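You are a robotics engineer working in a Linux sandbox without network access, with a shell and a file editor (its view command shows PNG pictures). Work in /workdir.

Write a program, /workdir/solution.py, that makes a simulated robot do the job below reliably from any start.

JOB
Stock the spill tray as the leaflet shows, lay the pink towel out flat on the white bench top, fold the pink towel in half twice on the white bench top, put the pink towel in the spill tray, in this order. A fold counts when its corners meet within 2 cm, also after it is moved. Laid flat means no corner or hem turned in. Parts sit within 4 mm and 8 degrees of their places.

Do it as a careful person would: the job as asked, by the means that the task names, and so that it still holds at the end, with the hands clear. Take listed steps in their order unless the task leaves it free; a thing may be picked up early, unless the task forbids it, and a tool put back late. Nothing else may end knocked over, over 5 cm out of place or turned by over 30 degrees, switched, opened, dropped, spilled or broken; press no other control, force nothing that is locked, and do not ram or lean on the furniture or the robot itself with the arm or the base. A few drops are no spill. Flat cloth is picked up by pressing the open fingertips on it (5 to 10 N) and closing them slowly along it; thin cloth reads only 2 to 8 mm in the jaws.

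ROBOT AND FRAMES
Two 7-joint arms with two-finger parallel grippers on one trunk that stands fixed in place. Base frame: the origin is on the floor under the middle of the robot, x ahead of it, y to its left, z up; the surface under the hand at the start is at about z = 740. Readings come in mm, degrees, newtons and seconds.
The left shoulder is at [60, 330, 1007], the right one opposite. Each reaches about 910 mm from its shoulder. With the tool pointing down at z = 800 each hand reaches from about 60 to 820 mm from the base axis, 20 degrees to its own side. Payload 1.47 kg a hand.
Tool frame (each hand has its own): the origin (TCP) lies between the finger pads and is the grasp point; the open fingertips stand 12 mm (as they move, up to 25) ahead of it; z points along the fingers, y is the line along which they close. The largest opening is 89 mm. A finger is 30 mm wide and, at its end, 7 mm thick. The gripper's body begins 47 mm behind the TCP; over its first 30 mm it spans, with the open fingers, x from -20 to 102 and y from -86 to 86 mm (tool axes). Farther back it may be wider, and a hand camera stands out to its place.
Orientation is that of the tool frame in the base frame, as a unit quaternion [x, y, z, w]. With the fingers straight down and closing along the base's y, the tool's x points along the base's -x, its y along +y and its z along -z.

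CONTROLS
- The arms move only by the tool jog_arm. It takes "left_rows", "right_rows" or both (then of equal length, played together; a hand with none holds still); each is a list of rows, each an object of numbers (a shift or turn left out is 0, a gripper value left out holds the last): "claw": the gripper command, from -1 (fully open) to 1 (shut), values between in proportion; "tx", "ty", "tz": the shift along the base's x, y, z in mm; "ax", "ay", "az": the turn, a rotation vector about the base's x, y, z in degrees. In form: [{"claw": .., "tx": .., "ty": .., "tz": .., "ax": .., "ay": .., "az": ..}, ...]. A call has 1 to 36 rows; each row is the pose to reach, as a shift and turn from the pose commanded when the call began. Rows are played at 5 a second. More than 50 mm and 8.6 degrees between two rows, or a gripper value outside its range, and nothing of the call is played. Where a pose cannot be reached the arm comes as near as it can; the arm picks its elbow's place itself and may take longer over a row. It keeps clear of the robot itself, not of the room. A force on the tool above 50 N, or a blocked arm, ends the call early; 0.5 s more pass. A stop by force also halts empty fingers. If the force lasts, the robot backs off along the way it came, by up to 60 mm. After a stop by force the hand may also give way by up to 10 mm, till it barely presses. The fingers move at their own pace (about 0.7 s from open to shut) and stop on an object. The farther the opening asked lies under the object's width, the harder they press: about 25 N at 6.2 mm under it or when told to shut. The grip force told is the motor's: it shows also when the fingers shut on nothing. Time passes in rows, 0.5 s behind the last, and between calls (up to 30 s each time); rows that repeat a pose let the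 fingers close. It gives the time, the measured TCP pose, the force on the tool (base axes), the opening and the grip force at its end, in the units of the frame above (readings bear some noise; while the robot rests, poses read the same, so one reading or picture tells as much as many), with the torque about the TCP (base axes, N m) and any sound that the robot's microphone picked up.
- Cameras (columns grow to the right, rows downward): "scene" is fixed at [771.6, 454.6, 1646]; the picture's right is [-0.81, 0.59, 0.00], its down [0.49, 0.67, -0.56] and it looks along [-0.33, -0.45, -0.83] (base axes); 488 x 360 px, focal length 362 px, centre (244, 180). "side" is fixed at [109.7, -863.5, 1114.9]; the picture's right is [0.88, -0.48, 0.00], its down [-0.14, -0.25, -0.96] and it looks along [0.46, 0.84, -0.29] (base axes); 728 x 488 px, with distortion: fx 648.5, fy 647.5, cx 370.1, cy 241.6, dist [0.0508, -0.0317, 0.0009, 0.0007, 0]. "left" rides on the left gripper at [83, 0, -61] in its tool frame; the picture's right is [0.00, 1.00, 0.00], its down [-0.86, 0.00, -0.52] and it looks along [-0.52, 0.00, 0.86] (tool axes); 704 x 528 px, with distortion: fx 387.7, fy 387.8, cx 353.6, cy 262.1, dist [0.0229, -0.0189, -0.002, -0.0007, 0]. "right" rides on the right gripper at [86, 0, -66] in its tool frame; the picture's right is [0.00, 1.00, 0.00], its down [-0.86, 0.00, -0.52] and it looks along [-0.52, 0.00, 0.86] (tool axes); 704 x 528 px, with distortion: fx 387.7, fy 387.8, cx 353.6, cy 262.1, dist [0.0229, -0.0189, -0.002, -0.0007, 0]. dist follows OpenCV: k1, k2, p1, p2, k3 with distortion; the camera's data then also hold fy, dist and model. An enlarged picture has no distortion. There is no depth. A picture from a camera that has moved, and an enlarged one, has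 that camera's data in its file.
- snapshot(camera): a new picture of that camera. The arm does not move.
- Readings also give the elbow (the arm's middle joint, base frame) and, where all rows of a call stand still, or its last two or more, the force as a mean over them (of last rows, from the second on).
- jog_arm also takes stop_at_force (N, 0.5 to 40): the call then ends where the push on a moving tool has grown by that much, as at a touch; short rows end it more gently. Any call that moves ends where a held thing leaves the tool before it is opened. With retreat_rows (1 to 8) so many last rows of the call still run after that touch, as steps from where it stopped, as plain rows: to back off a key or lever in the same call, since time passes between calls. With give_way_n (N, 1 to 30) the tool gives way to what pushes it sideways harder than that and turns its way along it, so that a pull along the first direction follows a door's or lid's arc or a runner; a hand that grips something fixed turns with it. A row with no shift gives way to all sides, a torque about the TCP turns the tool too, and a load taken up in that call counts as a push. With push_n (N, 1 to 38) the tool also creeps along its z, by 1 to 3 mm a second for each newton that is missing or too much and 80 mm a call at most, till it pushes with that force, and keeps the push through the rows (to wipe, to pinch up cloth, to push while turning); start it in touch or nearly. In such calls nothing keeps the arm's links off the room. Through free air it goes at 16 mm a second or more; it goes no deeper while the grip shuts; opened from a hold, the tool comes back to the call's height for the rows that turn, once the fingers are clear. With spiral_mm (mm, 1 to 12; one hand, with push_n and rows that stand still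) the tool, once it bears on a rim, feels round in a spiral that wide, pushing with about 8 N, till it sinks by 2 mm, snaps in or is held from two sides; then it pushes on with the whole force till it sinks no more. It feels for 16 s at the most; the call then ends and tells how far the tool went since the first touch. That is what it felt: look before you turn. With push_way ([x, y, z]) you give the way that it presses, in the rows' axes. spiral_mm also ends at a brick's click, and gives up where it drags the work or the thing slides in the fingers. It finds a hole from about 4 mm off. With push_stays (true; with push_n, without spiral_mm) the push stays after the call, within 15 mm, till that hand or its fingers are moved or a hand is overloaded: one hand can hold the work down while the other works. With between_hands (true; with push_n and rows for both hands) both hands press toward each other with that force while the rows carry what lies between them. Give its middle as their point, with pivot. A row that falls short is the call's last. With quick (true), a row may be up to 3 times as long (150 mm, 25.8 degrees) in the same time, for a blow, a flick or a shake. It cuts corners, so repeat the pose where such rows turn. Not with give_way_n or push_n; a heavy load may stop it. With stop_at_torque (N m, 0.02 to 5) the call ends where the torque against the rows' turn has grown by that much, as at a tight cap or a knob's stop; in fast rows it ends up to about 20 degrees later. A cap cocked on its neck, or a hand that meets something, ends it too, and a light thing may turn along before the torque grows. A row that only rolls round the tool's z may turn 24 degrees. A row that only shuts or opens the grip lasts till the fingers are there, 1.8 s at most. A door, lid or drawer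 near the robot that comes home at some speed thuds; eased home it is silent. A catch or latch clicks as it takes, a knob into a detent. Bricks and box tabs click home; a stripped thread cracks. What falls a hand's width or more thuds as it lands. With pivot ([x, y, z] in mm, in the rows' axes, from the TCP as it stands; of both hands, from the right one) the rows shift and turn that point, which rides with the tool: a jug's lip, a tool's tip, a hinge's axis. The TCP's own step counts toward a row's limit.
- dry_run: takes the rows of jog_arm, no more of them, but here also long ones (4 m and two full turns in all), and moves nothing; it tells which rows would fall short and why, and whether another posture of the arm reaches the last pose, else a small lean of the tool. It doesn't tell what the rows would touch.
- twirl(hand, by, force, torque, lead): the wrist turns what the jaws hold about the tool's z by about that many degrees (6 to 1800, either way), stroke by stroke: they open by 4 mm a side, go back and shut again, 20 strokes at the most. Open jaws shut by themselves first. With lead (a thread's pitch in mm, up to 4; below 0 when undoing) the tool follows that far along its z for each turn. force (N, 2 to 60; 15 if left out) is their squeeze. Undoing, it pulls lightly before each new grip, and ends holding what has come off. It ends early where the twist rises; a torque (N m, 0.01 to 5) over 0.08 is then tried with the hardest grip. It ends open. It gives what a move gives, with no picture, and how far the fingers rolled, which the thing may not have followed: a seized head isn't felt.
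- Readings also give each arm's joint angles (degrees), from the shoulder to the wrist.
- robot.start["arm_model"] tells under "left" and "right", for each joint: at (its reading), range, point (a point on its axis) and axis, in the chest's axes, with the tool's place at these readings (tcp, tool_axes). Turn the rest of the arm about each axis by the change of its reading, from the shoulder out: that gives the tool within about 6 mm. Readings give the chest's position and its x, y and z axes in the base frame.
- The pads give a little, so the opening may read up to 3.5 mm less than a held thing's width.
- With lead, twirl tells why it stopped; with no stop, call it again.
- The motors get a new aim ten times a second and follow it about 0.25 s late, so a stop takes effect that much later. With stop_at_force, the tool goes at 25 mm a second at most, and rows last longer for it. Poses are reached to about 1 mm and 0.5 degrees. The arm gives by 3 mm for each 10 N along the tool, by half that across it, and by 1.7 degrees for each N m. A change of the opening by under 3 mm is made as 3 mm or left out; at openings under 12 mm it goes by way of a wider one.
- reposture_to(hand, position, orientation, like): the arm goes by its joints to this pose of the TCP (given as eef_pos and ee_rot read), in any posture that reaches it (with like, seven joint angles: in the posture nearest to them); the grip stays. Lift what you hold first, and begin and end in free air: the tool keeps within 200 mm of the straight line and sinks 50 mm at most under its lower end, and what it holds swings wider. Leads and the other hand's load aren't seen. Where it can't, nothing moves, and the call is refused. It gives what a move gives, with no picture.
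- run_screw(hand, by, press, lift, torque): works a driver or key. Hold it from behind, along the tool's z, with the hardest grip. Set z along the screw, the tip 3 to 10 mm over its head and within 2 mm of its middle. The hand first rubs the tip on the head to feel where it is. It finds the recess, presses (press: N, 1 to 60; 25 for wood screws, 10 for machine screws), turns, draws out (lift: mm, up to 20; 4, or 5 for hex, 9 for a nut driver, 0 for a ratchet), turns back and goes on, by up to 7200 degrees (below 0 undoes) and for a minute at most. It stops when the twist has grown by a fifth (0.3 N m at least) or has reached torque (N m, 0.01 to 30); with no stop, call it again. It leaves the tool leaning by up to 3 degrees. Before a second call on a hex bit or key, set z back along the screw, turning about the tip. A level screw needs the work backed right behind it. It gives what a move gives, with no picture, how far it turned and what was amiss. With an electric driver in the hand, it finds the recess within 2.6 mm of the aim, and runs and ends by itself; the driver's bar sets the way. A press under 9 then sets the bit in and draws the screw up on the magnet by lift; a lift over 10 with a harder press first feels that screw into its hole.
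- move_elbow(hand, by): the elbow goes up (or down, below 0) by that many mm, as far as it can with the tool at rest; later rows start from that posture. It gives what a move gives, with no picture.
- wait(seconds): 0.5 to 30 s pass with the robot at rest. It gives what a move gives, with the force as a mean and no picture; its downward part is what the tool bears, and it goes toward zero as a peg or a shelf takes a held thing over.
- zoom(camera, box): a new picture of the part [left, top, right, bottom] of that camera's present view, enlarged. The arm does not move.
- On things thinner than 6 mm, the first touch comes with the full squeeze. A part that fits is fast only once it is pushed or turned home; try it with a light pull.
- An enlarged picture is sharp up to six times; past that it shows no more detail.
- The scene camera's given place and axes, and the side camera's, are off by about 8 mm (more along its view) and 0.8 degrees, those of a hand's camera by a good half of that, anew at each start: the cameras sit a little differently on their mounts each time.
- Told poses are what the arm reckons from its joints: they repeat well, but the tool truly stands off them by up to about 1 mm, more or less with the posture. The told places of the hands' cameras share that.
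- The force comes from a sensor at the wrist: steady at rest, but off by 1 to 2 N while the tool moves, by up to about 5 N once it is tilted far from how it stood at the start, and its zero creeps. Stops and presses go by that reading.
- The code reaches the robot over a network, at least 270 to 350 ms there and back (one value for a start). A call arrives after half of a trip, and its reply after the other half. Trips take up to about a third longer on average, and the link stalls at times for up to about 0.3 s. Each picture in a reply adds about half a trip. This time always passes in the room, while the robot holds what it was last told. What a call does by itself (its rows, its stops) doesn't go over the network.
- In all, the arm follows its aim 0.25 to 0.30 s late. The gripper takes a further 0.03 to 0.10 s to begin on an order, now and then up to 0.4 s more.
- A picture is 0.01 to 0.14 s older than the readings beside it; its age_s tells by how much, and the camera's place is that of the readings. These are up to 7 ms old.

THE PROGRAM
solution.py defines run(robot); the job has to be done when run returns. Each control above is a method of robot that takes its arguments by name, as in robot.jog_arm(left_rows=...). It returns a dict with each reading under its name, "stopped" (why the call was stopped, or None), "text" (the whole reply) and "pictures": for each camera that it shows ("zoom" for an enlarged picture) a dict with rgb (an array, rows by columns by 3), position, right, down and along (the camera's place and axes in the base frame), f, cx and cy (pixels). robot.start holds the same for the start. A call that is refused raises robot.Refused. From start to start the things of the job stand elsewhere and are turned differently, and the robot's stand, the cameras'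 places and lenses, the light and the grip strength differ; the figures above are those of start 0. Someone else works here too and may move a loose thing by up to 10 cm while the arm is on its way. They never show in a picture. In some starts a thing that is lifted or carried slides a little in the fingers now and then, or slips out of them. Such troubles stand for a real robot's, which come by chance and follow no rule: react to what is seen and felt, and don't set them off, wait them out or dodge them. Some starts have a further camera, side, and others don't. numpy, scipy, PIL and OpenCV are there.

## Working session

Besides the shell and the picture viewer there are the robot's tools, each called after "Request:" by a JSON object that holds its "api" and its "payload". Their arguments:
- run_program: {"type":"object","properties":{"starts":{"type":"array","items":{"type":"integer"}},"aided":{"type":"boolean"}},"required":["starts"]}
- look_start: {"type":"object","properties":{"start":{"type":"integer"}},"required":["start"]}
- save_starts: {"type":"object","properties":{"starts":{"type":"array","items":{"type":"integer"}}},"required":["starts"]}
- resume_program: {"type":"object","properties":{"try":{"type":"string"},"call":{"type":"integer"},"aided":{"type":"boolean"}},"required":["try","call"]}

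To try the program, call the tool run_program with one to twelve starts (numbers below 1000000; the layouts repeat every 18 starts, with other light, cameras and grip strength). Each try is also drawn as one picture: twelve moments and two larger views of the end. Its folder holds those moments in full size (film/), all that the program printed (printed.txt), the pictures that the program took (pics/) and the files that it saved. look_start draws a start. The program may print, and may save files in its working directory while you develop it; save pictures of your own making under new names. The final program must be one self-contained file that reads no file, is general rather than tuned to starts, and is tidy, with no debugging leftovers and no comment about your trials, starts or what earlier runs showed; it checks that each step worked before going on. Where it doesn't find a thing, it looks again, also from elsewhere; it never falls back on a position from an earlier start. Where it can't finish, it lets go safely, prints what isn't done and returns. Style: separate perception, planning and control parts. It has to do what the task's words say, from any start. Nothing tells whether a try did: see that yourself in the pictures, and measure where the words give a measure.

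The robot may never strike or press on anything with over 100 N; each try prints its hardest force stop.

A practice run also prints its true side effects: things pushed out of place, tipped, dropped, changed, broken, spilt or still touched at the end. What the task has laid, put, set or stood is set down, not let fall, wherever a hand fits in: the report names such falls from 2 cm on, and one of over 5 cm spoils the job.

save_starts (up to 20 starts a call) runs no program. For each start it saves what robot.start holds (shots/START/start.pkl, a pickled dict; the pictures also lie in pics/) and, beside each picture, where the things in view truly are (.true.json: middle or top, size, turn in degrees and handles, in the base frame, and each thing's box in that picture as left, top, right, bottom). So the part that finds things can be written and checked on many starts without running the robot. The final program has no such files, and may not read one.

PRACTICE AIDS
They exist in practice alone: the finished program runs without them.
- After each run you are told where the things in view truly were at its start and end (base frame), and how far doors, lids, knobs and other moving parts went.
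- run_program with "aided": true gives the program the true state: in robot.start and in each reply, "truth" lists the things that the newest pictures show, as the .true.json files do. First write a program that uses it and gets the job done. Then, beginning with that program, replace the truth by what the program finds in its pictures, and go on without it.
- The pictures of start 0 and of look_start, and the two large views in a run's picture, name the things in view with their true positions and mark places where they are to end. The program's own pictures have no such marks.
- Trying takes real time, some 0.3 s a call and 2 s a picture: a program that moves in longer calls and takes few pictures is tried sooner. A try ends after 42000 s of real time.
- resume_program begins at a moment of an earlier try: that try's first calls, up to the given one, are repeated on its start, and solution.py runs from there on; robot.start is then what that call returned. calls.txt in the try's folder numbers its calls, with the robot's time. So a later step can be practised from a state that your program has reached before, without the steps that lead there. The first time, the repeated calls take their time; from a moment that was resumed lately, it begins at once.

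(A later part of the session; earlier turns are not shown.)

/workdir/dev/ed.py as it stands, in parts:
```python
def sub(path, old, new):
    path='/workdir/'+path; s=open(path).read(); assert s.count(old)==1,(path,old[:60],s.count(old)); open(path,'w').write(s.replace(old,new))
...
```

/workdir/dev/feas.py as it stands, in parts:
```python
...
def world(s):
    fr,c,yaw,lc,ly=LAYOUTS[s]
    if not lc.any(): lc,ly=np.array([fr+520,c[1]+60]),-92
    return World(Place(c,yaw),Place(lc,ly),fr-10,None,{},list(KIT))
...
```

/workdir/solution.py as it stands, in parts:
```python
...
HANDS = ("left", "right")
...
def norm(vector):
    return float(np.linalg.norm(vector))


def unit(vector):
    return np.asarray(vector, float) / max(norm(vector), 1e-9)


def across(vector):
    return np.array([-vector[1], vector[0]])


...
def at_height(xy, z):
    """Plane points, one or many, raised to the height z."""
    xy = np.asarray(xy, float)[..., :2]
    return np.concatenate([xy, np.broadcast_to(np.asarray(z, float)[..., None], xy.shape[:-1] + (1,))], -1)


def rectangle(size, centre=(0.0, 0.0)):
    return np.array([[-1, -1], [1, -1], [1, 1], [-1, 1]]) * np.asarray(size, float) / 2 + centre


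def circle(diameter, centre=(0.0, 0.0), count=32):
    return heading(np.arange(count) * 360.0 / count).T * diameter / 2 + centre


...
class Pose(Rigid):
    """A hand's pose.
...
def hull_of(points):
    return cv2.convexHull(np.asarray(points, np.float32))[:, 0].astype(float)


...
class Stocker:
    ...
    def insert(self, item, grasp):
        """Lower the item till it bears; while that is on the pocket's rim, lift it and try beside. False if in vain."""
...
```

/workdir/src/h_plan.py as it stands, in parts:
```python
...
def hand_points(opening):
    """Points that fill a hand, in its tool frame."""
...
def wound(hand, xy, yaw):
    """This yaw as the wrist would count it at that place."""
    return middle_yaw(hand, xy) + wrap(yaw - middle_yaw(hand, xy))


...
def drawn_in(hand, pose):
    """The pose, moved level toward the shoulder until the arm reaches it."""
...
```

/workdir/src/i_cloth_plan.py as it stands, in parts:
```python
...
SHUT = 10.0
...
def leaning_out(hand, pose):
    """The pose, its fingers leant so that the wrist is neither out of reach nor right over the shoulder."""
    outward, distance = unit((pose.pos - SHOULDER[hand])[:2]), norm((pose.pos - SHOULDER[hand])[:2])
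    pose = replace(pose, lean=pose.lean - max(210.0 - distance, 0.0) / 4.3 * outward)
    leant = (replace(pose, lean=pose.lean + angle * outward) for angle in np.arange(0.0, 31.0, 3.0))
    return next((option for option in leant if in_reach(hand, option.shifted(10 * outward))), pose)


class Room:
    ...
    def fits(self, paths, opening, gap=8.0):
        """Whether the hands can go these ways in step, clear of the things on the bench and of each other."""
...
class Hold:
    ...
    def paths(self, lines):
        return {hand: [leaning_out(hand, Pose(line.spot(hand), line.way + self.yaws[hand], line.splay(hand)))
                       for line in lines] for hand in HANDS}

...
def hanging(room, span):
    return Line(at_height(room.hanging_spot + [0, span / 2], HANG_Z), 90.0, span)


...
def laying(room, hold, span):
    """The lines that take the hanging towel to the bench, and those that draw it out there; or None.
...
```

```bash
cd /workdir && cat dev/mock.py && cat dev/build.sh && wc -l src/*.py
```

```text
src=open('/workdir/dev/fp.py').read(); exec(src[:src.index("if __name__")]); SS=S
exec(open('/workdir/dev/st.py').read().split('\n',1)[1])
from unittest.mock import MagicMock
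import resource
for f in stacks('129_76_*bench','129_76_*_tray','129_73_0*_tray'):
    d=load(f); w=MagicMock(); w.world=world_of(SS[int(d['name'][4:6])%18]); t=d['things'].get('spill tray')
    if t: w.world.tray=Place(np.array(t['centre'][:2]),t['yaw'])
    w.rig.look_closely.side_effect=d['views']+[None]*9
    F=Folder(w); F.folds=2; F.fold_faces=-d['way']; print(d['name'],F.corners_meet(Cloth(d['outline'],None,None)),pdist(d['true'][:,:2]).max().round())
print(resource.getrusage(0).ru_maxrss//1024,'MB')
#!/bin/bash
# usage: build.sh [extra dev files]
cd /workdir; cat src/*.py "$@" > solution.py; python3 -m py_compile solution.py && wc -l solution.py
   235 src/a_geometry.py
   143 src/b_things.py
   231 src/c_percept.py
   243 src/d_percept2.py
   149 src/e_cloth.py
   165 src/f_corners.py
   346 src/h_plan.py
   476 src/i_cloth_plan.py
   154 src/m_control.py
   150 src/p_bench.py
   219 src/q_stock.py
   385 src/r_towel.py
    30 src/z_run.py
  2926 total
```

```bash
cd /workdir && cat src/r_towel.py src/z_run.py
```

```text
# ======================================================================================
# The job: the towel
# ======================================================================================

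EMPTY_READING = 2.0
FIRM_READING = 4.2
THICKEST_READING = 32.0
TAUT_FORCE = 0.7
DIAGONAL_SPAN = 385.0
SURE = -4.0
MOST_GOES = 130
WIDEST_GAP = 18.6


class Mishap(Exception):
    """The towel was not as expected, or was missed or lost."""


class TowelHands:
    """Looking at the towel, and taking, moving and letting go of it."""

    def __init__(self, worker):
        self.worker, self.rig, self.world = worker, worker.rig, worker.world
        self.pinched_at = {}
        self.misses = 0

    def observe(self, folds=0):
        """The whole towel, seen from above."""
        for attempt in range(8):
            if self.world.towel is None:
                self.search()
            box = cv2.boxPoints(cv2.minAreaRect(self.world.towel.astype(np.float32)))
            level = (self.world.levels_at(box.mean(0)) + [BENCH_Z])[0]
            middle = at_height(box.mean(0), level)
            hand = "left" if middle[1] > -110 else "right"
            easy = middle_yaw(hand, middle)
            yaw = easy + wrap(bearing(min(box[1] - box[0], box[2] - box[1], key=norm)) - easy, 180)
            pose = viewing(hand, middle, 430 + 25 * (attempt // 2), yaw + 30 * (attempt // 3), slant=24)
            cloth = spot_cloth(self.worker.look_from_above(hand, pose), 2 ** folds * TOWEL_LAYER, level)
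            self.world.towel = cloth and hull_of(cloth.outline)
            if cloth and cloth.is_whole and (norm(cloth.middle - middle[:2]) < 70 or attempt > 1):
                return cloth
        raise Trouble("the towel could not be seen as a whole")

    def search(self):
        for hand in HANDS:
            cloths = [cloth for cloth in map(spot_cloth, self.worker.sweep(hand)) if cloth and cloth.cover > 0.12]
            if cloths:
                self.world.towel = hull_of(max(cloths, key=lambda cloth: cloth.cover).outline)
                return
        raise Trouble("the towel was not found")

    def see_corners(self, spot, outwards):
        """Those of the folded towel's corners that can be made out about this spot of the bench or the well."""
        point = spot + at_height(-8 * outwards.sum(0), 2 * TOWEL_LAYER)
        hand, poses = inspection(Room(self.world), point, unit(outwards.sum(0)))
        maps = [EdgeMap(view, point, finger_mask(view) if spot[2] == BENCH_Z else
                        hidden_in_well(view, self.world.tray, self.world.stocked_solids()))
                for view in self.worker.close_views(hand, poses, point)]
        if len(maps) < 2:
            return np.zeros((0, 3))
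        corners, scores = CornerFinder(maps, spot, outwards).find(4)
        return corners[scores > LEAST_CORNER_SCORE]

    def holding(self):
        return [hand for hand in HANDS if EMPTY_READING < self.rig.opening(hand) < THICKEST_READING]

    def approach(self, poses):
        """Bring these hands over their poses, open; the other one stays out of the way."""
        for hand in HANDS:
            if hand not in poses:
                self.worker.park(hand)
        for hand, pose in poses.items():
            self.worker.swing_over(hand, pose.shifted(-6 * (len(poses) - 1) * pose.lean), elbow_out=True)
        if self.rig.follow({hand: [hovering(pose)] for hand, pose in poses.items()},
                           openings=dict.fromkeys(poses, FULL_OPENING)):
            raise Mishap

    def check_place(self, cloth, poses, layers):
        """How far from where it was seen each hand finds the towel, from just over its pose."""
        self.approach(poses)
        shifts = {}
        for hand, pose in poses.items():
            near = spot_cloth(self.rig.look(hand), layers * TOWEL_LAYER)
            shifts[hand] = near and near.shift_from(cloth, pose.pos[:2])
            if shifts[hand] is None:
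                raise Mishap
        return shifts

    def take(self, cloth, poses, pinch):
        """Pinch the towel, if it still lies as it was seen."""
        shifts = self.check_place(cloth, poses, pinch.layers)
        self.pinch({hand: pose.shifted(shifts[hand]) for hand, pose in poses.items()}, pinch)

    def take_end(self, cloth, spines):
        """Pinch the strip's end, if it still lies as it was seen. Returns the spots as they were found."""
        def poses():
            return {hand: spine.pose(*TAKE_END) for hand, spine in spines.items()}

        spines = in_step(spines, self.check_place(cloth, poses(), END_PINCH.layers))
        self.pinch(poses(), END_PINCH)
        return spines

    def pinch(self, poses, pinch):
        """Press the open fingertips on the cloth and close them slowly along it."""
        openings = [pinch.opening] * 10 + list(np.arange(pinch.opening - 4, 11.9, -4)) + [0.0] * 4
        self.rig.follow({hand: [pose.shifted(-(20 + 2 * pinch.layers) * pose.axes[:, 2])] for hand, pose in poses.items()},
                        speed=150, openings=dict.fromkeys(poses, pinch.opening))
        overloaded = self.rig.press(poses, openings, pinch.push)
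        self.rig.grip(dict.fromkeys(poses, FULL_OPENING if overloaded else 0.0))
        if not all(pinch.least < self.rig.opening(hand) < THICKEST_READING for hand in poses):
            self.misses += 1
            self.release(poses, FULL_OPENING if overloaded else pinch.opening)
            raise Mishap
        self.pinched_at, self.misses = poses, 0

    def follow_edge(self, cloth, spines, expected, layers):
        """How far the towel's edge has been drawn along at each hand's spot of it, since it was seen."""
        shifts = {}
        for hand, spine in spines.items():
            edge = cloth.edge_near(spine.pos[:2], spine.way)
            now = spot_cloth(self.rig.look(hand), layers * TOWEL_LAYER)
            if now:
                rough = now.edge_near(edge + expected, spine.way) - edge
                fine = now.shift_from(replace(cloth, outline=cloth.outline + rough), edge + rough + 35 * spine.way, 30)
                if fine is not None:
                    shifts[hand] = rough + fine
        if not shifts:
            raise Mishap
        return shifts

    def lower_edge(self, expected):
        """The towel's edge that lies about there on the bench, and how many of its corners the hands see bare."""
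        tips = {}
        for hand in HANDS:
            cloth = spot_cloth(self.rig.look(hand))
            for tip in cloth.tips() if cloth else ():
                if tip.doubt < 1.0 and norm(tip.xy - expected.spot(hand)[:2]) < 80:
                    tips[hand] = tip
        if not tips:
            raise Mishap
        return long_side(tips), len(tips)

    def let_go(self, spines, steps):
        """Open the fingers that have laid the towel down, by these steps."""
        self.rig.play({hand: [leaning_out(hand, pose) for pose in spine.poses(steps)] for hand, spine in spines.items()},
                      [step[3] for step in steps], repeat=2)
        self.leave(spines)

    def carry(self, paths, speed=120.0):
        if self.rig.follow(paths, speed) or not set(paths) <= set(self.holding()):
            raise Mishap

    def release(self, hands, opening):
        """Open the fingers slowly, and lift them off the towel."""
        self.rig.open_slowly(hands, opening)
        self.leave(hands)

    def smooth_down(self, hands, hold=None):
        """Let go with the fingertips lightly on the cloth, so that they smooth out the pleat of the pinch."""
        loose = max(self.rig.opening(hand) for hand in hands) + 9
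        drifts = hold and {hand: 0.4 * hold.outward(hand) for hand in hands}
        self.rig.press(hands, [0.0] * 3 + list(np.linspace(loose, 62.0, 11)), 2.5, drifts)
        self.leave(hands)

    def flatten(self, poses, stroke):
        """Set the fingertips on either side of a ridge and draw it flat by opening them."""
        self.rig.follow({hand: [pose.shifted(z * UP) for z in (45, 10)] for hand, pose in poses.items()},
                        speed=150, openings=dict.fromkeys(poses, stroke.opening))
        self.rig.press(poses, [stroke.opening] * 10 + list(np.linspace(stroke.opening, 86.0, 12)), stroke.push)
        self.leave(poses)

    def leave(self, hands):
        poses = {hand: self.rig.pose(hand) for hand in hands}
        self.rig.follow({hand: [drawn_in(hand, pose.shifted(shift)) for shift in (40 * UP, at_height(-2 * pose.lean, 110))]
                         for hand, pose in poses.items()}, speed=100)

    def stretch(self, room, hold, span):
        """Draw the hands apart till the hanging towel is taut between them. Returns their distance."""
        def pull():
            return (self.rig.force("right")[1] - self.rig.force("left")[1]) / 2

        slack = pull()
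        while pull() - slack < TAUT_FORCE and span < 440:
            span += 9.0
            self.carry(hold.paths([hanging(room, span)] * 3))
        return span - max(pull() - slack - 1.0, 0.0) / 0.35

    def hang_up(self, room, cloth, hold, pinch):
        """Hang the towel taut between the hands. Returns their distance."""
        self.take(cloth, hold.pinches, pinch)
        lines = hold.lifting(room)
        self.carry(hold.paths(lines), 150)
        self.pinched_at = {}
        return self.stretch(room, hold, lines[-1].span)

    def put_back(self, hands):
        """Take what these hands still hold back to where they pinched it."""
        self.rig.follow({hand: [self.pinched_at[hand].shifted(z * UP) for z in (40, 4)] for hand in hands}, 120)
        self.smooth_down(hands)

    def trail(self, room, hand):
        """Hang the towel from one hand and draw it out on the bench; the other hand lets go."""
        self.rig.grip({OTHER[hand]: FULL_OPENING})
        self.worker.park(OTHER[hand])
        lift, wipe, draw = trailing(room, hand, self.rig.pose(hand))
        self.world.towel = hull_of([pose.pos[:2] + aside for pose in draw for aside in ([-60, 0], [60, 0])])
        for path, least in ((lift, EMPTY_READING), (wipe, FIRM_READING), (draw, EMPTY_READING)):
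            if self.rig.opening(hand) > least:
                self.rig.move(hand, *path, speed=130)
        self.release([hand], self.rig.opening(hand) + 40)


class Folder:
    """Takes the towel through its steps, going back to spreading it whenever its shape is not as it should be."""

    def __init__(self, worker):
        self.worker, self.rig, self.world = worker, worker.rig, worker.world
        self.hands = TowelHands(worker)
        self.folds = None
        self.fold_faces = None
        self.notes = []
        self.poor_passes = self.mishaps = self.times_in_tray = 0

    def finish(self):
        for _ in range(MOST_GOES):
            cloth = self.hands.observe(self.folds or 0)
            if self.folds:
                self.notes = [(corner, SURE) for corner in self.loose_corners(cloth)]
            if self.folds is None or not cloth.has_folds(self.folds):
                self.folds = 0 if cloth.has_folds(0) else None
            if self.folds == 2:
                self.world.tray = self.worker.find_tray()
                if not self.corners_meet(cloth):
                    self.folds = None
                elif outside_by(self.world.well, cloth.outline).max() < 6:
                    return
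            self.take_step(Room(self.world), cloth)
        raise Trouble("the towel would not lie as it should")

    def take_step(self, room, cloth):
        """The step that is due; if that cannot be done or keeps going wrong, the towel is spread anew."""
        step = {0: self.fold_once, 1: self.fold_again, 2: self.put_in_tray}.get(self.folds)
        try:
            if step is None or self.mishaps > 4 or not step(room, cloth):
                self.folds = None
                self.spread(room, cloth)
            self.mishaps = 0
        except (Mishap, self.rig.robot.Refused):
            self.mishaps += 1
            self.recover(room)

    def loose_corners(self, cloth):
        """Where the folded towel's own corners lie on each other."""
        return cloth.side_facing(-self.fold_faces)[self.folds - 1:2]

    def corners_meet(self, cloth):
        """Whether the folded towel's corners lie together. On the bench the upper layers may hide the lower corners;
        in the tray all four have to be seen, unless it has been laid there many times."""
        corner, way = self.loose_corners(cloth)[0], -self.fold_faces
        level, least = BENCH_Z, 2
        if outside_by(self.world.well, cloth.middle)[0] < 0:
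            level, least = TRAY_FLOOR, 4 if self.times_in_tray < 5 else 3
        corners = self.hands.see_corners(at_height(corner, level), np.array([way, across(way)]))
        gap = pdist(corners[:, :2]).max(initial=0.0)
        print(f"{'On the bench' if level == BENCH_Z else 'In the tray'}: {len(corners)} corners seen, within {gap:.1f} mm.")
        return len(corners) >= least and gap < WIDEST_GAP

    def steps_left(self):
        steps = ["lay the towel out flat", "fold it in half", "fold it in half again", "put it in the tray"]
        return steps[0 if self.folds is None else self.folds + 1:]

    def recover(self, room):
        """Let go of the towel: where it was taken, if it has not come far from there, or else drawn out."""
        holding = self.hands.holding()
        for hand in set(HANDS) - set(holding):
            self.rig.grip({hand: FULL_OPENING})
            self.worker.park(hand)
        if holding and all(hand in self.hands.pinched_at and self.rig.pose(hand).pos[2] < 920 for hand in holding):
            self.hands.put_back(holding)
        elif holding:
            self.trail(room, holding[0])

    def spread(self, room, cloth):
        """Make one move toward a flat towel. Trailed by a corner, it shows the opposite one; hung by those two,
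        it lies as two triangles; and hung by one side, it can be laid flat."""
        pinch = (TOP_PINCH if cloth.is_doubled else TIP_PINCH).after(self.hands.misses)
        hold = choose_hold(room, cloth, self.notes, pinch) if self.poor_passes < 4 and cloth.cover > 0.29 else None
        if hold is None:
            self.shake_out(room, cloth, pinch)
        else:
            self.poor_passes += 1.0 if cloth.cover < 0.85 else 0.5
            self.draw_out(room, cloth, hold, pinch)

    def draw_out(self, room, cloth, hold, pinch):
        """Hang the towel taut between two tips and draw it out on the bench."""
        self.notes = self.notes + [(pose.pos[:2], 1.0) for pose in hold.pinches.values()]
        span = self.hands.hang_up(room, cloth, hold, pinch)
        diagonal = span > DIAGONAL_SPAN
        if diagonal:
            hold = replace(hold, side=-1.0)
        plan = laying(room, hold, span)
        if plan is None:
            raise Mishap
        there, drawing = plan
        self.hands.carry(hold.paths(there), 100)
        self.world.towel = hull_of([line.spot(hand)[:2] for line in (drawing[0], drawing[-1]) for hand in HANDS])
        self.hands.carry(hold.paths(drawing))
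        self.notes = [(self.rig.pose(hand).pos[:2], SURE if diagonal else 1.2) for hand in HANDS]
        self.rig.follow({hand: [self.rig.pose(hand).at_z(LAY_Z - 3)] for hand in HANDS}, speed=60)
        self.hands.smooth_down(HANDS, hold)

    def shake_out(self, room, cloth, pinch):
        """Hang the towel from one spot of its top layer and trail it along the bench."""
        choice = choose_spot(room, cloth, self.notes, pinch)
        if choice is None:
            raise Trouble("no hand can get at the towel")
        hand, pose = choice
        self.notes = self.notes + [(pose.pos[:2], 3.0)]
        self.hands.approach({hand: pose})
        self.hands.pinch({hand: pose}, pinch)
        self.trail(room, hand)

    def trail(self, room, hand):
        self.hands.trail(room, hand)
        self.notes, self.poor_passes = [], 0

    def fold_once(self, room, cloth):
        """Take one long side of the flat towel onto the other. False if it does not lie where that can be done."""
        pinch = TIP_PINCH.after(self.hands.misses)
        hold = hold_for_halving(room, cloth, pinch)
        if hold is None or cloth.outline[:, 0].min() < self.world.front_x + 10:
            return False
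        span = self.hands.hang_up(room, cloth, hold, pinch)
        lines = laying_half(room, span)
        y = lines[0].middle[1]
        self.world.towel = rectangle((TOWEL_SHORT / 2, TOWEL_LONG), (LOWER_EDGE_X + TOWEL_SHORT / 4, y))
        self.hands.carry(hold.paths(lines), 100)
        edge, _ = self.hands.lower_edge(Line(np.array([LOWER_EDGE_X, y, BENCH_Z]), 90.0, TOWEL_LONG))
        self.hands.carry(hold.paths(bringing_back(edge, span)[:1]), 70)
        edge, corners = self.hands.lower_edge(edge)
        if corners < 2:
            raise Mishap
        self.hands.carry(hold.paths(bringing_back(edge, span)[1:]), 70)
        self.hands.smooth_down(HANDS, hold)
        self.hands.flatten(over_ridges(hold, edge), RIDGE_STROKE)
        self.folds, self.fold_faces, self.notes = 1, heading(0.0), []
        return True

    def fold_again(self, room, cloth):
        """Take one end of the strip onto the other. False if it does not lie where that can be done."""
        plan = folding(room, cloth)
        if plan is None:
            return False
        starts, goals, drawn = plan
        starts = self.hands.take_end(cloth, starts)
        self.hands.carry({hand: [starts[hand].pose(*RAISE_END)] + goals[hand].shifted(drawn).poses(DRAW_BACK)
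                          for hand in HANDS}, 70)
        goals = in_step(goals, self.hands.follow_edge(cloth, goals, drawn, END_PINCH.layers))
        self.hands.carry(stepping(goals, TURN_OVER), 70)
        self.hands.let_go(goals, LET_END_GO)
        self.hands.flatten({hand: goal.pose(*SMOOTH_END) for hand, goal in goals.items()}, RIDGE_STROKE)
        self.worker.park("left")
        self.folds, self.fold_faces, self.notes = 2, -goals["left"].way, []
        self.world.towel = hull_of(np.vstack([rectangle((90, 90), goal.pos[:2] - 60 * goal.way) for goal in goals.values()]))
        return True

    def put_in_tray(self, room, cloth):
        """Lift the folded towel and set it down in the tray's well. False if it does not lie for that."""
        plan = into_tray(room, cloth, -self.fold_faces)
        if plan is None:
            return False
        start, goal = plan[0].pose(*TAKE_STACK), plan[1]
        down = goal.poses(LAY_IN)
        self.hands.take(cloth, {"right": start}, STACK_PINCH)
        self.rig.move("right", start.shifted(80 * UP), speed=50)
        self.hands.pinched_at = {}
        self.hands.carry({"right": swinging(start, down[0]) + down[:1]}, 100)
        self.world.towel = self.world.well
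        self.hands.carry({"right": down[1:]}, 40)
        self.hands.let_go({"right": goal}, LET_STACK_GO)
        self.fold_faces, self.times_in_tray = -goal.way, self.times_in_tray + 1
        return True


# ======================================================================================
# The job as a whole
# ======================================================================================

def clear_hands(worker):
    """Set down whatever the hands still hold, let go of it, and take them out of the way."""
    rig = worker.rig
    for hand in HANDS:
        if rig.is_gripping(hand):
            rig.move(hand, rig.pose(hand).at_z(LAY_Z), stop_at_force=3, speed=25)
        rig.grip({hand: min(rig.opening(hand) + 30, FULL_OPENING)})
    for hand in HANDS:
        worker.park(hand)


def run(robot):
    worker = Worker(robot)
    stocker, folder = Stocker(worker), Folder(worker)
    try:
        worker.survey()
        stocker.stock_kit()
        folder.finish()
        stocker.check_kit()
        print("Done: the tray is stocked, and the folded towel lies in it.")
    except (Trouble, robot.Refused) as trouble:
        undone = [f"put the {item.name} in its pocket" for item in KIT if item not in worker.world.stocked]
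        print(f"Stopped: {trouble}. Not done: {'; '.join(undone + folder.steps_left())}.")
    clear_hands(worker)
```

```bash
cd /workdir && cat src/m_control.py src/p_bench.py
```

```text
# ======================================================================================
# Control
# ======================================================================================

FULL_OPENING = 89.0
ROWS_PER_SECOND = 5.0
ROWS_PER_CALL = 36
TURN_PER_ROW = 8.0
TURN_PER_CALL = 140.0
FELL_SHORT = "the arm fell short"


def claw_for(opening):
    return float(np.clip(1 - 2 * opening / FULL_OPENING, -1, 1))


class Rig:
    """The robot's arms, grippers and cameras, in terms of poses and views."""

    def __init__(self, robot):
        self.robot = robot
        self.reading = robot.start
        self.mounts = {hand: np.zeros(6) for hand in HANDS}
        self.whites = {}

    def call(self, control, **arguments):
        reply = getattr(self.robot, control)(**arguments)
        if "left_eef_pos" in reply:
            self.reading = reply
        return reply

    def pose(self, hand):
        pos = np.array(self.reading[f"{hand}_eef_pos"], float)
        axes = Rotation.from_quat(self.reading[f"{hand}_ee_rot"]).as_matrix()
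        forearm = bearing(pos - self.reading[f"{hand}_elbow"])
        wound = forearm + SIDE[hand] * (self.reading[f"{hand}_joint angles"][6] + 180.0)
        return Pose.from_axes(pos, axes, wound)

    def opening(self, hand):
        return self.reading[f"{hand}_opening"]

    def is_gripping(self, hand):
        return self.reading[f"{hand}_gripper_force"] > 5 and self.opening(hand) > 1

    def force(self, hand):
        return np.array(self.reading.get(f"{hand}_mean force", self.reading[f"{hand}_ft_force"]), float)

    def look(self, camera):
        picture = self.call("snapshot", camera=camera)["pictures"][camera]
        white = self.whites.setdefault(camera, white_of(picture["rgb"]))
        if camera in HANDS:
            return View(picture, white, self.mounts[camera], self.pose(camera), self.opening(camera))
        return View(picture, white)

    def look_closely(self, hand, point, half):
        """An enlarged picture of what lies within so far of a point, or None if that is out of view."""
        view = self.look(hand)
        pixel, reach = view.project(point), half / view.pixel_size(point)
        if not view.shows(pixel, reach / 2):
            return None
        box = np.clip(np.append(pixel - reach, pixel + reach), 0, view.rgb.shape[1::-1] * 2)
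        picture = self.call("zoom", camera=hand, box=[int(edge) for edge in box])["pictures"]["zoom"]
        return View(picture, view.white, view.mount, view.hand_pose, view.opening)

    @staticmethod
    def row(start, pose, opening=None):
        turn = np.degrees(Rotation.from_matrix(pose.axes @ start.axes.T).as_rotvec())
        row = dict(zip(("tx", "ty", "tz", "ax", "ay", "az"), map(float, np.append(pose.pos - start.pos, turn))))
        if opening is not None:
            row["claw"] = claw_for(opening)
        return row

    def follow(self, paths, speed=220.0, openings=None, **options):
        """Take one or both hands through their waypoints, in step. Returns why it stopped early, or None."""
        openings = openings or {}
        last = {hand: self.pose(hand) for hand in paths}
        steps = []
        for waypoints in zip(*paths.values()):
            goal = dict(zip(paths, waypoints))
            count = max(rows_between(last[hand], goal[hand], speed) for hand in paths)
            steps += [{h: last[h].toward(goal[h], (k + 1) / count) for h in paths} for k in range(count)]
            last = goal
        while steps:
            start = {hand: self.pose(hand) for hand in paths}
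            count = 1
            while count < min(len(steps), ROWS_PER_CALL) and all(
                    turn_between(start[h], steps[count][h]) < TURN_PER_CALL for h in paths):
                count += 1
            rows = {f"{h}_rows": [self.row(start[h], step[h], openings.get(h)) for step in steps[:count]]
                    for h in paths}
            stopped = self.call("jog_arm", **rows, **options)["stopped"]
            if stopped:
                return stopped
            if not all(self.is_at(hand, steps[count - 1][hand], 12.0) for hand in paths):
                return FELL_SHORT
            steps = steps[count:]
        return None

    def move(self, hand, *waypoints, opening=None, **options):
        return self.follow({hand: waypoints}, openings={hand: opening}, **options)

    def play(self, paths, openings, repeat=1):
        """Go through poses that lie close together, each with its own opening and for so many rows."""
        self.call("jog_arm", **{f"{hand}_rows": [self.row(self.pose(hand), pose, opening)
                                                 for pose, opening in zip(poses, openings) for _ in range(repeat)]
                                for hand, poses in paths.items()})

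    def settle(self, hand, pose, tolerance=0.4):
        """Go the last little way to a pose."""
        for _ in range(2):
            if norm(self.pose(hand).pos - pose.pos) > tolerance:
                self.move(hand, pose, pose)

    def is_at(self, hand, pose, tolerance=6.0):
        now = self.pose(hand)
        return norm(now.pos - pose.pos) < tolerance and turn_between(now, pose) < 4

    def grip(self, openings):
        self.call("jog_arm", **{f"{hand}_rows": [{"claw": claw_for(opening)}] * 2 for hand, opening in openings.items()})

    def open_slowly(self, hands, opening):
        self.call("jog_arm", **{f"{hand}_rows": [{"claw": claw_for(step)} for step in np.linspace(
            min(self.opening(hand) + 10, opening), opening, 5)] for hand in hands})

    def press(self, hands, openings, push, drifts=None):
        """Keep these hands pushing along their fingers while they go through the openings.
        A hand's drift is its level shift for each millimetre that it has opened. True if a hand was overloaded."""
        def row(hand, opening):
            shift = max(opening - self.opening(hand), 0.0) * drifts[hand] if drifts else np.zeros(2)
            return {"claw": claw_for(opening), "tx": float(shift[0]), "ty": float(shift[1])}

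        rows = {f"{hand}_rows": [row(hand, step) for step in openings] for hand in hands}
        return "limit" in (self.call("jog_arm", push_n=push, **rows)["stopped"] or "")

    def reposture(self, hand, pose, elbow_out=False):
        """Go by the joints, into the posture with the elbow up and the forearm untwisted; or with the elbow a little
        to the side, from where the arm can stretch across the bench without the shoulder coming to its stop."""
        outward = bearing(pose.pos - SHOULDER[hand])
        like = np.array([-SIDE[hand] * outward, -15, 0, 110, 0, 85, SIDE[hand] * (pose.yaw - outward) - 180])
        if elbow_out:
            like += [-75, 35, 80, 0, -20, 0, 15]
        try:
            self.call("reposture_to", hand=hand, position=[float(v) for v in pose.pos], like=[float(v) for v in like],
                      orientation=[float(v) for v in Rotation.from_matrix(pose.axes).as_quat()])
        except self.robot.Refused:
            self.move(hand, pose)


def rows_between(first, second, speed):
    turns = Rotation.from_matrix([first.toward(second, share).axes for share in np.linspace(0, 1, 13)])
    fastest = 12 * np.degrees((turns[1:] * turns[:-1].inv()).magnitude().max())
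    return int(np.ceil(max(norm(second.pos - first.pos) * ROWS_PER_SECOND / speed, fastest / TURN_PER_ROW, 1.0)))


# ======================================================================================
# The job: getting about and looking round
# ======================================================================================

def parking(hand):
    return Pose(np.array([340.0, 480.0 * SIDE[hand], HIGH_Z]), 200.0 * SIDE[hand])


class Worker:
    """Joins the rig and what is known of the bench."""

    def __init__(self, robot):
        self.rig = Rig(robot)
        self.world = World()

    def go(self, hand, goal, opening=None, load=None, but=()):
        """Take a hand to a pose, clear of all that is known. Returns why it stopped early, or None."""
        self.park(OTHER[hand])
        if load is None and self.rig.pose(hand).pos[2] > HIGH_Z - 10:
            self.swing_over(hand, goal)
        for last_try in (False, True):
            waypoints = route(hand, self.rig.pose(hand), goal, self.world, max(opening or 0.0, self.rig.opening(hand)),
                              load, but)
            stopped = self.rig.move(hand, *waypoints, opening=opening, speed=220.0 if load is None else 110.0)
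            if stopped != FELL_SHORT or last_try:
                return stopped
            self.swing_over(hand, goal)

    def swing_over(self, hand, goal, elbow_out=False):
        """Come to high above a pose, in the arm's easiest posture."""
        self.rise(hand)
        self.rig.reposture(hand, drawn_in(hand, goal.at_z(max(HIGH_Z, goal.pos[2]))), elbow_out)

    def rise(self, hand):
        pose = self.rig.pose(hand)
        if pose.pos[2] < HIGH_Z - 10:
            self.rig.move(hand, drawn_in(hand, pose.at_z(min(pose.pos[2] + 100, HIGH_Z))),
                          drawn_in(hand, pose.at_z(HIGH_Z)))

    def park(self, hand):
        if not self.rig.is_at(hand, parking(hand)):
            self.rise(hand)
            self.rig.reposture(hand, parking(hand))

    def look_from_above(self, hand, pose):
        self.park(OTHER[hand])
        self.rise(hand)
        if self.rig.is_at(hand, parking(hand)) or self.rig.move(hand, pose, opening=FULL_OPENING):
            self.rig.reposture(hand, pose)
        if self.rig.opening(hand) < FULL_OPENING - 5:
            self.rig.grip({hand: FULL_OPENING})
        return self.rig.look(hand)

    def close_views(self, hand, poses, point):
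        """Enlarged pictures of a point from these poses."""
        views = []
        self.park(OTHER[hand])
        if poses:
            self.swing_over(hand, poses[0])
        for pose in poses:
            self.rig.move(hand, pose, opening=FULL_OPENING)
            views.append(self.rig.look_closely(hand, point, 50))
        self.rise(hand)
        return [view for view in views if view is not None]

    def find_tray(self):
        """The tray's place, seen from above; the scene camera tells where to look first."""
        hint = self.world.tray or spot_tray(self.rig.look("scene"))
        spots = ([hint.xy] if hint else []) + [np.array([480.0, y]) for y in (-300.0, -30.0, -560.0)]
        for _ in range(7):
            xy = spots.pop(0) if spots else np.array([480.0, -300.0])
            middle = at_height(xy, TRAY_TOP)
            view = self.look_from_above("right", viewing("right", middle, 430, middle_yaw("right", middle), slant=25))
            tray = spot_tray(view)
            if tray is not None and norm(tray.xy - xy) < 50:
                return measure_tray(view, tray, replace(self.world, tray=tray).stocked_solids())
            if tray is not None:
                spots.insert(0, tray.xy)
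        raise Trouble("the tray was not found")

    def calibrate_right(self):
        """See the tray from all round with the right hand, which gives its place and the camera's mount."""
        for _ in range(3):
            tray = self.find_tray()
            middle = at_height(tray.xy, TRAY_TOP)
            views = [self.look_from_above("right", viewing("right", middle, height,
                                                           middle_yaw("right", middle) + turn, aside, slant))
                     for turn, height, aside, slant in ((-125, 420, 110, 20), (-45, 350, -90, 18),
                                                        (45, 430, -120, 24), (125, 350, 90, 18))]
            places = [place for place in (spot_tray(view, tray) for view in views) if place is not None]
            if len(places) < 3:
                continue
            rough = Place(np.median([p.xy for p in places], 0),
                          tray.yaw + np.median([wrap(p.yaw - tray.yaw) for p in places]))
            tray, mount, share = fit_tray(views, rough, free_mount=True)
            if share > 0.5:
                self.world.tray, self.rig.mounts["right"] = tray, mount
                return views
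        raise Trouble("the tray could not be measured")

    def calibrate_left(self):
        """The left camera's mount, from the tray's known place."""
        middle = at_height(self.world.tray.xy, TRAY_TOP)
        views = [self.look_from_above("left", aiming("left", middle + shift, middle, twist, slant))
                 for shift, twist, slant in (([-30, 260, 330], 22, 20), ([-90, 170, 290], -22, 20))]
        rough = spot_tray(views[-1], self.world.tray)
        if rough is not None and norm(rough.xy - self.world.tray.xy) < 22:
            _, mount, share = fit_tray(views, self.world.tray, place_doubt=0.0, free_mount=True)
            if share > 0.45:
                self.rig.mounts["left"] = mount
                return views
        return None

    def survey(self):
        """Calibrate the hand cameras and find everything on the bench."""
        for hand in HANDS:
            self.park(hand)
        for _ in range(3):
            views = self.calibrate_right()
            more = self.calibrate_left()
            if more:
                break
        else:
            raise Trouble("the left camera could not be calibrated")
        views += more + self.sweep("left") + [self.rig.look("scene")]
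        self.world.leaflet = spot_leaflet(views, self.world.tray)
        self.world.front_x = spot_front_edge(views[:-1], self.world.tray)
        if self.world.leaflet is None or self.world.front_x is None:
            raise Trouble("the leaflet or the bench's edge was not found")
        self.note_things(views)

    def sweep(self, hand):
        """Pictures of a hand's half of the bench."""
        views = []
        for y in (170.0, 460.0):
            pos = np.array([540.0, SIDE[hand] * y, 1130.0])
            views.append(self.look_from_above(hand, drawn_in(hand, Pose(pos, SIDE[hand] * 270.0))))
        return views

    def note_things(self, views, items=KIT, fallen=False):
        """Take the towel and these items to be where most of the pictures agree that they are."""
        world = self.world
        cloths = [cloth for cloth in map(spot_cloth, views) if cloth is not None and cloth.is_whole]
        if cloths:
            world.towel = hull_of(cloths[0].outline)
        for item in items:
            frame = agreed_pose(views, item, world.levels_at, fallen)
            if frame is not None:
                world.loose[item] = frame
```

```bash
cd /workdir && export OMP_NUM_THREADS=1 OPENBLAS_NUM_THREADS=1; sed -i "s/w.rig.look_closely.side_effect=d\['views'\]+\[None\]\*9/w.close_views.return_value=d['views']/" dev/mock.py; dev/build.sh; python3 dev/mock.py
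```

```text
2926 solution.py
In the tray: 4 corners seen, within 17.0 mm.
129_73_04_tray True 18.0
In the tray: 4 corners seen, within 23.0 mm.
129_73_09_tray False 24.0
On the bench: 4 corners seen, within 30.0 mm.
129_76_03_bench False 30.0
On the bench: 4 corners seen, within 30.1 mm.
129_76_06_bench False 31.0
On the bench: 4 corners seen, within 25.5 mm.
129_76_09_bench False 26.0
664 MB
```

```bash
cd /workdir && awk 'length>124 {print FILENAME":"FNR": "$0}' src/*.py; for f in src/*.py; do echo "$f: $(head -3 $f | cut -c1-20 | tr '\n' '|')  ... $(tail -1 $f | cut -c1-30)"; done
```

```text
src/d_percept2.py:105:         patch = [[at_height(side + aside * across(unit(side)), height + up) for aside in range(-5, 6)] for up in range(-4, 5)]
src/e_cloth.py:62:         roundness = np.linalg.norm(self.outline - self.outline[index] - meeting, axis=1).min() * np.tan(np.radians(angle / 2))
src/h_plan.py:339:         for hand, spot, turn, lean in itertools.product(HANDS, axis[1:4], range(0, 360, 90), [(0, 0), *circle(50, count=8)]):
src/i_cloth_plan.py:226:             if room.fits(hold.paths([hanging(room, 420.0)]), SHUT) and all(laying(room, hold, span) for span in (230, 340, 450)):
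src/i_cloth_plan.py:277:     return [[drawn_in(hand, leaning_out(hand, Pose(np.array(stop), pose.yaw))) for stop in way] for way in (lift, wipe, draw)]
src/r_towel.py:367:         self.world.towel = hull_of(np.vstack([rectangle((90, 90), goal.pos[:2] - 60 * goal.way) for goal in goals.values()]))
src/a_geometry.py: """Stock the spill t||Parts: geometry, per|  ... 
src/b_things.py: |# ==================|# The things of the |  ... 
src/c_percept.py: |# ==================|# Perception: colour|  ...     return place if share > 0.
src/d_percept2.py: |# ==================|# Perception: the le|  ...                 and edge_share
src/e_cloth.py: ||# ==================|  ...     return Cloth(np.stack([x, 
src/f_corners.py: ||# ==================|  ...         view, [at_height(solid
src/h_plan.py: |# ==================|# Planning: what is |  ...     return max(options, key=la
src/i_cloth_plan.py: ||# ==================|  ...     return max(options, key=la
src/m_control.py: |# ==================|# Control|  ... 
src/p_bench.py: |# ==================|# The job: getting a|  ...                 world.loose[it
src/q_stock.py: ||# ==================|  ...         return False
src/r_towel.py: ||# ==================|  ...         return True
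src/z_run.py: ||# ==================|  ...     clear_hands(worker)
```

```bash
cd /workdir && sed -n 100,108p src/d_percept2.py; echo ---; sed -n 56,66p src/e_cloth.py; echo ---; sed -n 332,346p src/h_plan.py; echo ---; sed -n 220,230p src/i_cloth_plan.py; echo ---; sed -n 270,278p src/i_cloth_plan.py
```

```text
    """Above 0 where the item's mark lies at the end where this pose has it, on the side that faces the camera."""
    corners = cross_section(item.size)
    side = max((corners + np.roll(corners, 1, 0)) / 2, key=lambda xy: unit(xy) @ frame.to_local(view.position)[:2])

    def level(height):
        patch = [[at_height(side + aside * across(unit(side)), height + up) for aside in range(-5, 6)] for up in range(-4, 5)]
        return sample(colours(view)[1], view.project(frame.to_base(patch)))[..., item.mark[1]].mean()
    return level(item.height - item.mark[0]) - level(item.mark[0])

---
                for side in (-1, 1)]
        (first, first_foot), (second, second_foot) = (np.polyfit(np.arange(len(leg)), leg, 1) for leg in legs)
        angle = (bearing(first) - bearing(second)) % 360
        if not 65 < angle < 150:
            return -0.3 if angle < 90 else 8.0
        meeting = first_foot + first * np.linalg.solve(np.array([first, -second]).T, second_foot - first_foot)[0]
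        roundness = np.linalg.norm(self.outline - self.outline[index] - meeting, axis=1).min() * np.tan(np.radians(angle / 2))
        return float(1.0 + 0.084 * max(angle - 90, 0) + 1.05 * min(roundness, 12)
                     + 1.4 * np.log(creasing(self.view, self.outline[index])))

    def corners(self):
---
    axis = frame.to_base(np.linspace(0, item.height, 5)[:, None] * UP)
    points = hand_points(0.0)
    options = []
    for shift in (at_height(50 * heading(way), 0.0) for way in frame.yaw + np.arange(0, 360, 45)):
        gaps = [obstacles.gap(axis + share * shift) for share in (0, 0.3, 0.6, 1)]
        if min(gaps) < gaps[0] - 4:
            continue
        for hand, spot, turn, lean in itertools.product(HANDS, axis[1:4], range(0, 360, 90), [(0, 0), *circle(50, count=8)]):
            pose = Pose(at_height(spot, solid[:, 2].max() + 4), wound(hand, spot, frame.yaw + turn), np.array(lean, float))
            pose = pose.shifted(-fingertip_lead(0) * pose.axes[:, 2])
            path = [pose.shifted(90 * UP), pose, pose.shifted(shift), pose.shifted(shift + 90 * UP)]
            if all(can_take(hand, stop) for stop in path) and obstacles.gap([stop.to_base(points) for stop in path]) > 4:
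                options.append((gaps[-1] - norm(lean) / 5, hand, pose, shift))
                break
    return max(options, key=lambda option: option[0])[1:] if options else None
---
            sides = np.array([1.0, 0.85] if body_side(cloth, left.xy, right.xy) > 0 else [0.9, 0.5])
            sides *= [1.0, 0.5 if cloth.cover > 0.985 else 1.0]
            sides *= np.interp(overhang(cloth, left, right), [30, 70], [1.0, 0.6])
            options.append((pair_chances(cloth, left, right) @ [*sides, 0.5], {"left": left, "right": right}))
    for promise, pair in sorted(options, key=lambda option: -option[0]):
        for hold in holds_on(room, cloth, pair, pinch) if promise > LEAST_PROMISE else ():
            if room.fits(hold.paths([hanging(room, 420.0)]), SHUT) and all(laying(room, hold, span) for span in (230, 340, 450)):
                return hold
    return None


---
def trailing(room, hand, pose):
    """One hand's ways to lift the towel clear by one spot, to wipe its tail over the bench's edge,
    and to draw it out to the left."""
    (x, y), before = room.hanging_spot, room.world.front_x - 30
    lift = [pose.pos + 100 * UP, pose.at_z(HANG_Z).pos, (x, y, HANG_Z + 70)]
    wipe = [(before, y, HANG_Z + 70), (before, y, HANG_Z - 20), (x - 70, y, HANG_Z - 20)]
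    draw = [(x, y + 70, HANG_Z - 45), (x + 10, y + 230, 985), (x, y + 420, 790), (x, y + 435, LAY_Z)]
    return [[drawn_in(hand, leaning_out(hand, Pose(np.array(stop), pose.yaw))) for stop in way] for way in (lift, wipe, draw)]
```

```bash
cd /workdir && cat > /tmp/e1.py <<'E'
import sys; sys.path.insert(0,'dev')
from ed import sub
sub('src/d_percept2.py',"""        patch = [[at_height(side + aside * across(unit(side)), height + up) for aside in range(-5, 6)] for up in range(-4, 5)]
""","""        patch = [[at_height(side + aside * across(unit(side)), height + up) for aside in range(-5, 6)]
                 for up in range(-4, 5)]
""")
sub('src/e_cloth.py',"""        roundness = np.linalg.norm(self.outline - self.outline[index] - meeting, axis=1).min() * np.tan(np.radians(angle / 2))
""","""        cut_off = np.linalg.norm(self.outline - self.outline[index] - meeting, axis=1).min()
        roundness = cut_off * np.tan(np.radians(angle / 2))
""")
sub('src/h_plan.py',"""        for hand, spot, turn, lean in itertools.product(HANDS, axis[1:4], range(0, 360, 90), [(0, 0), *circle(50, count=8)]):
            pose = Pose(at_height(spot, solid[:, 2].max() + 4), wound(hand, spot, frame.yaw + turn), np.array(lean, float))
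""","""        for hand, spot, turn, lean in itertools.product(HANDS, axis[1:4], range(0, 360, 90), leans):
            pose = Pose(at_height(spot, solid[:, 2].max() + 4), wound(hand, spot, frame.yaw + turn), lean)
""")
sub('src/h_plan.py',"""    points = hand_points(0.0)
    options = []
    for shift in (at_height(50""","""    points = hand_points(0.0)
    leans = np.array([(0, 0), *circle(50, count=8)], float)
    options = []
    for shift in (at_height(50""")
sub('src/i_cloth_plan.py',"""            if room.fits(hold.paths([hanging(room, 420.0)]), SHUT) and all(laying(room, hold, span) for span in (230, 340, 450)):
""","""            can_hang = room.fits(hold.paths([hanging(room, 420.0)]), SHUT)
            if can_hang and all(laying(room, hold, span) for span in (230, 340, 450)):
""")
sub('src/i_cloth_plan.py',"""    return [[drawn_in(hand, leaning_out(hand, Pose(np.array(stop), pose.yaw))) for stop in way] for way in (lift, wipe, draw)]
""","""    return [[drawn_in(hand, leaning_out(hand, Pose(np.array(stop), pose.yaw))) for stop in way]
            for way in (lift, wipe, draw)]
""")
sub('src/r_towel.py',"""        self.world.towel = hull_of(np.vstack([rectangle((90, 90), goal.pos[:2] - 60 * goal.way) for goal in goals.values()]))
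""","""        halves = [rectangle((90, 90), goal.pos[:2] - 60 * goal.way) for goal in goals.values()]
        self.world.towel = hull_of(np.vstack(halves))
""")
import glob
for i,f in enumerate(sorted(glob.glob('src/*.py'))):
    s=open(f).read().strip('\n')+'\n'
    open(f,'w').write(('\n\n' if i else '')+s)
E
python3 /tmp/e1.py && dev/build.sh && python3 dev/lint.py; awk 'length>124' solution.py | wc -l; head -20 solution.py
```

```text
2935 solution.py
unused ['_', '__init__']
undefined {'trouble'}
twice []
[14]
0
"""Stock the spill tray, spread the pink towel, fold it twice and put it in the tray.

Parts: geometry, perception, planning, control, and the job that ties them together.
Units are mm, degrees and newtons, in the robot's base frame.
"""
import itertools
from dataclasses import dataclass, field, replace

import cv2
import numpy as np
from scipy import ndimage
from scipy.optimize import least_squares
from scipy.spatial import ConvexHull, cKDTree
from scipy.spatial.distance import pdist
from scipy.spatial.transform import Rotation

# ======================================================================================
# Geometry
# ======================================================================================
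```

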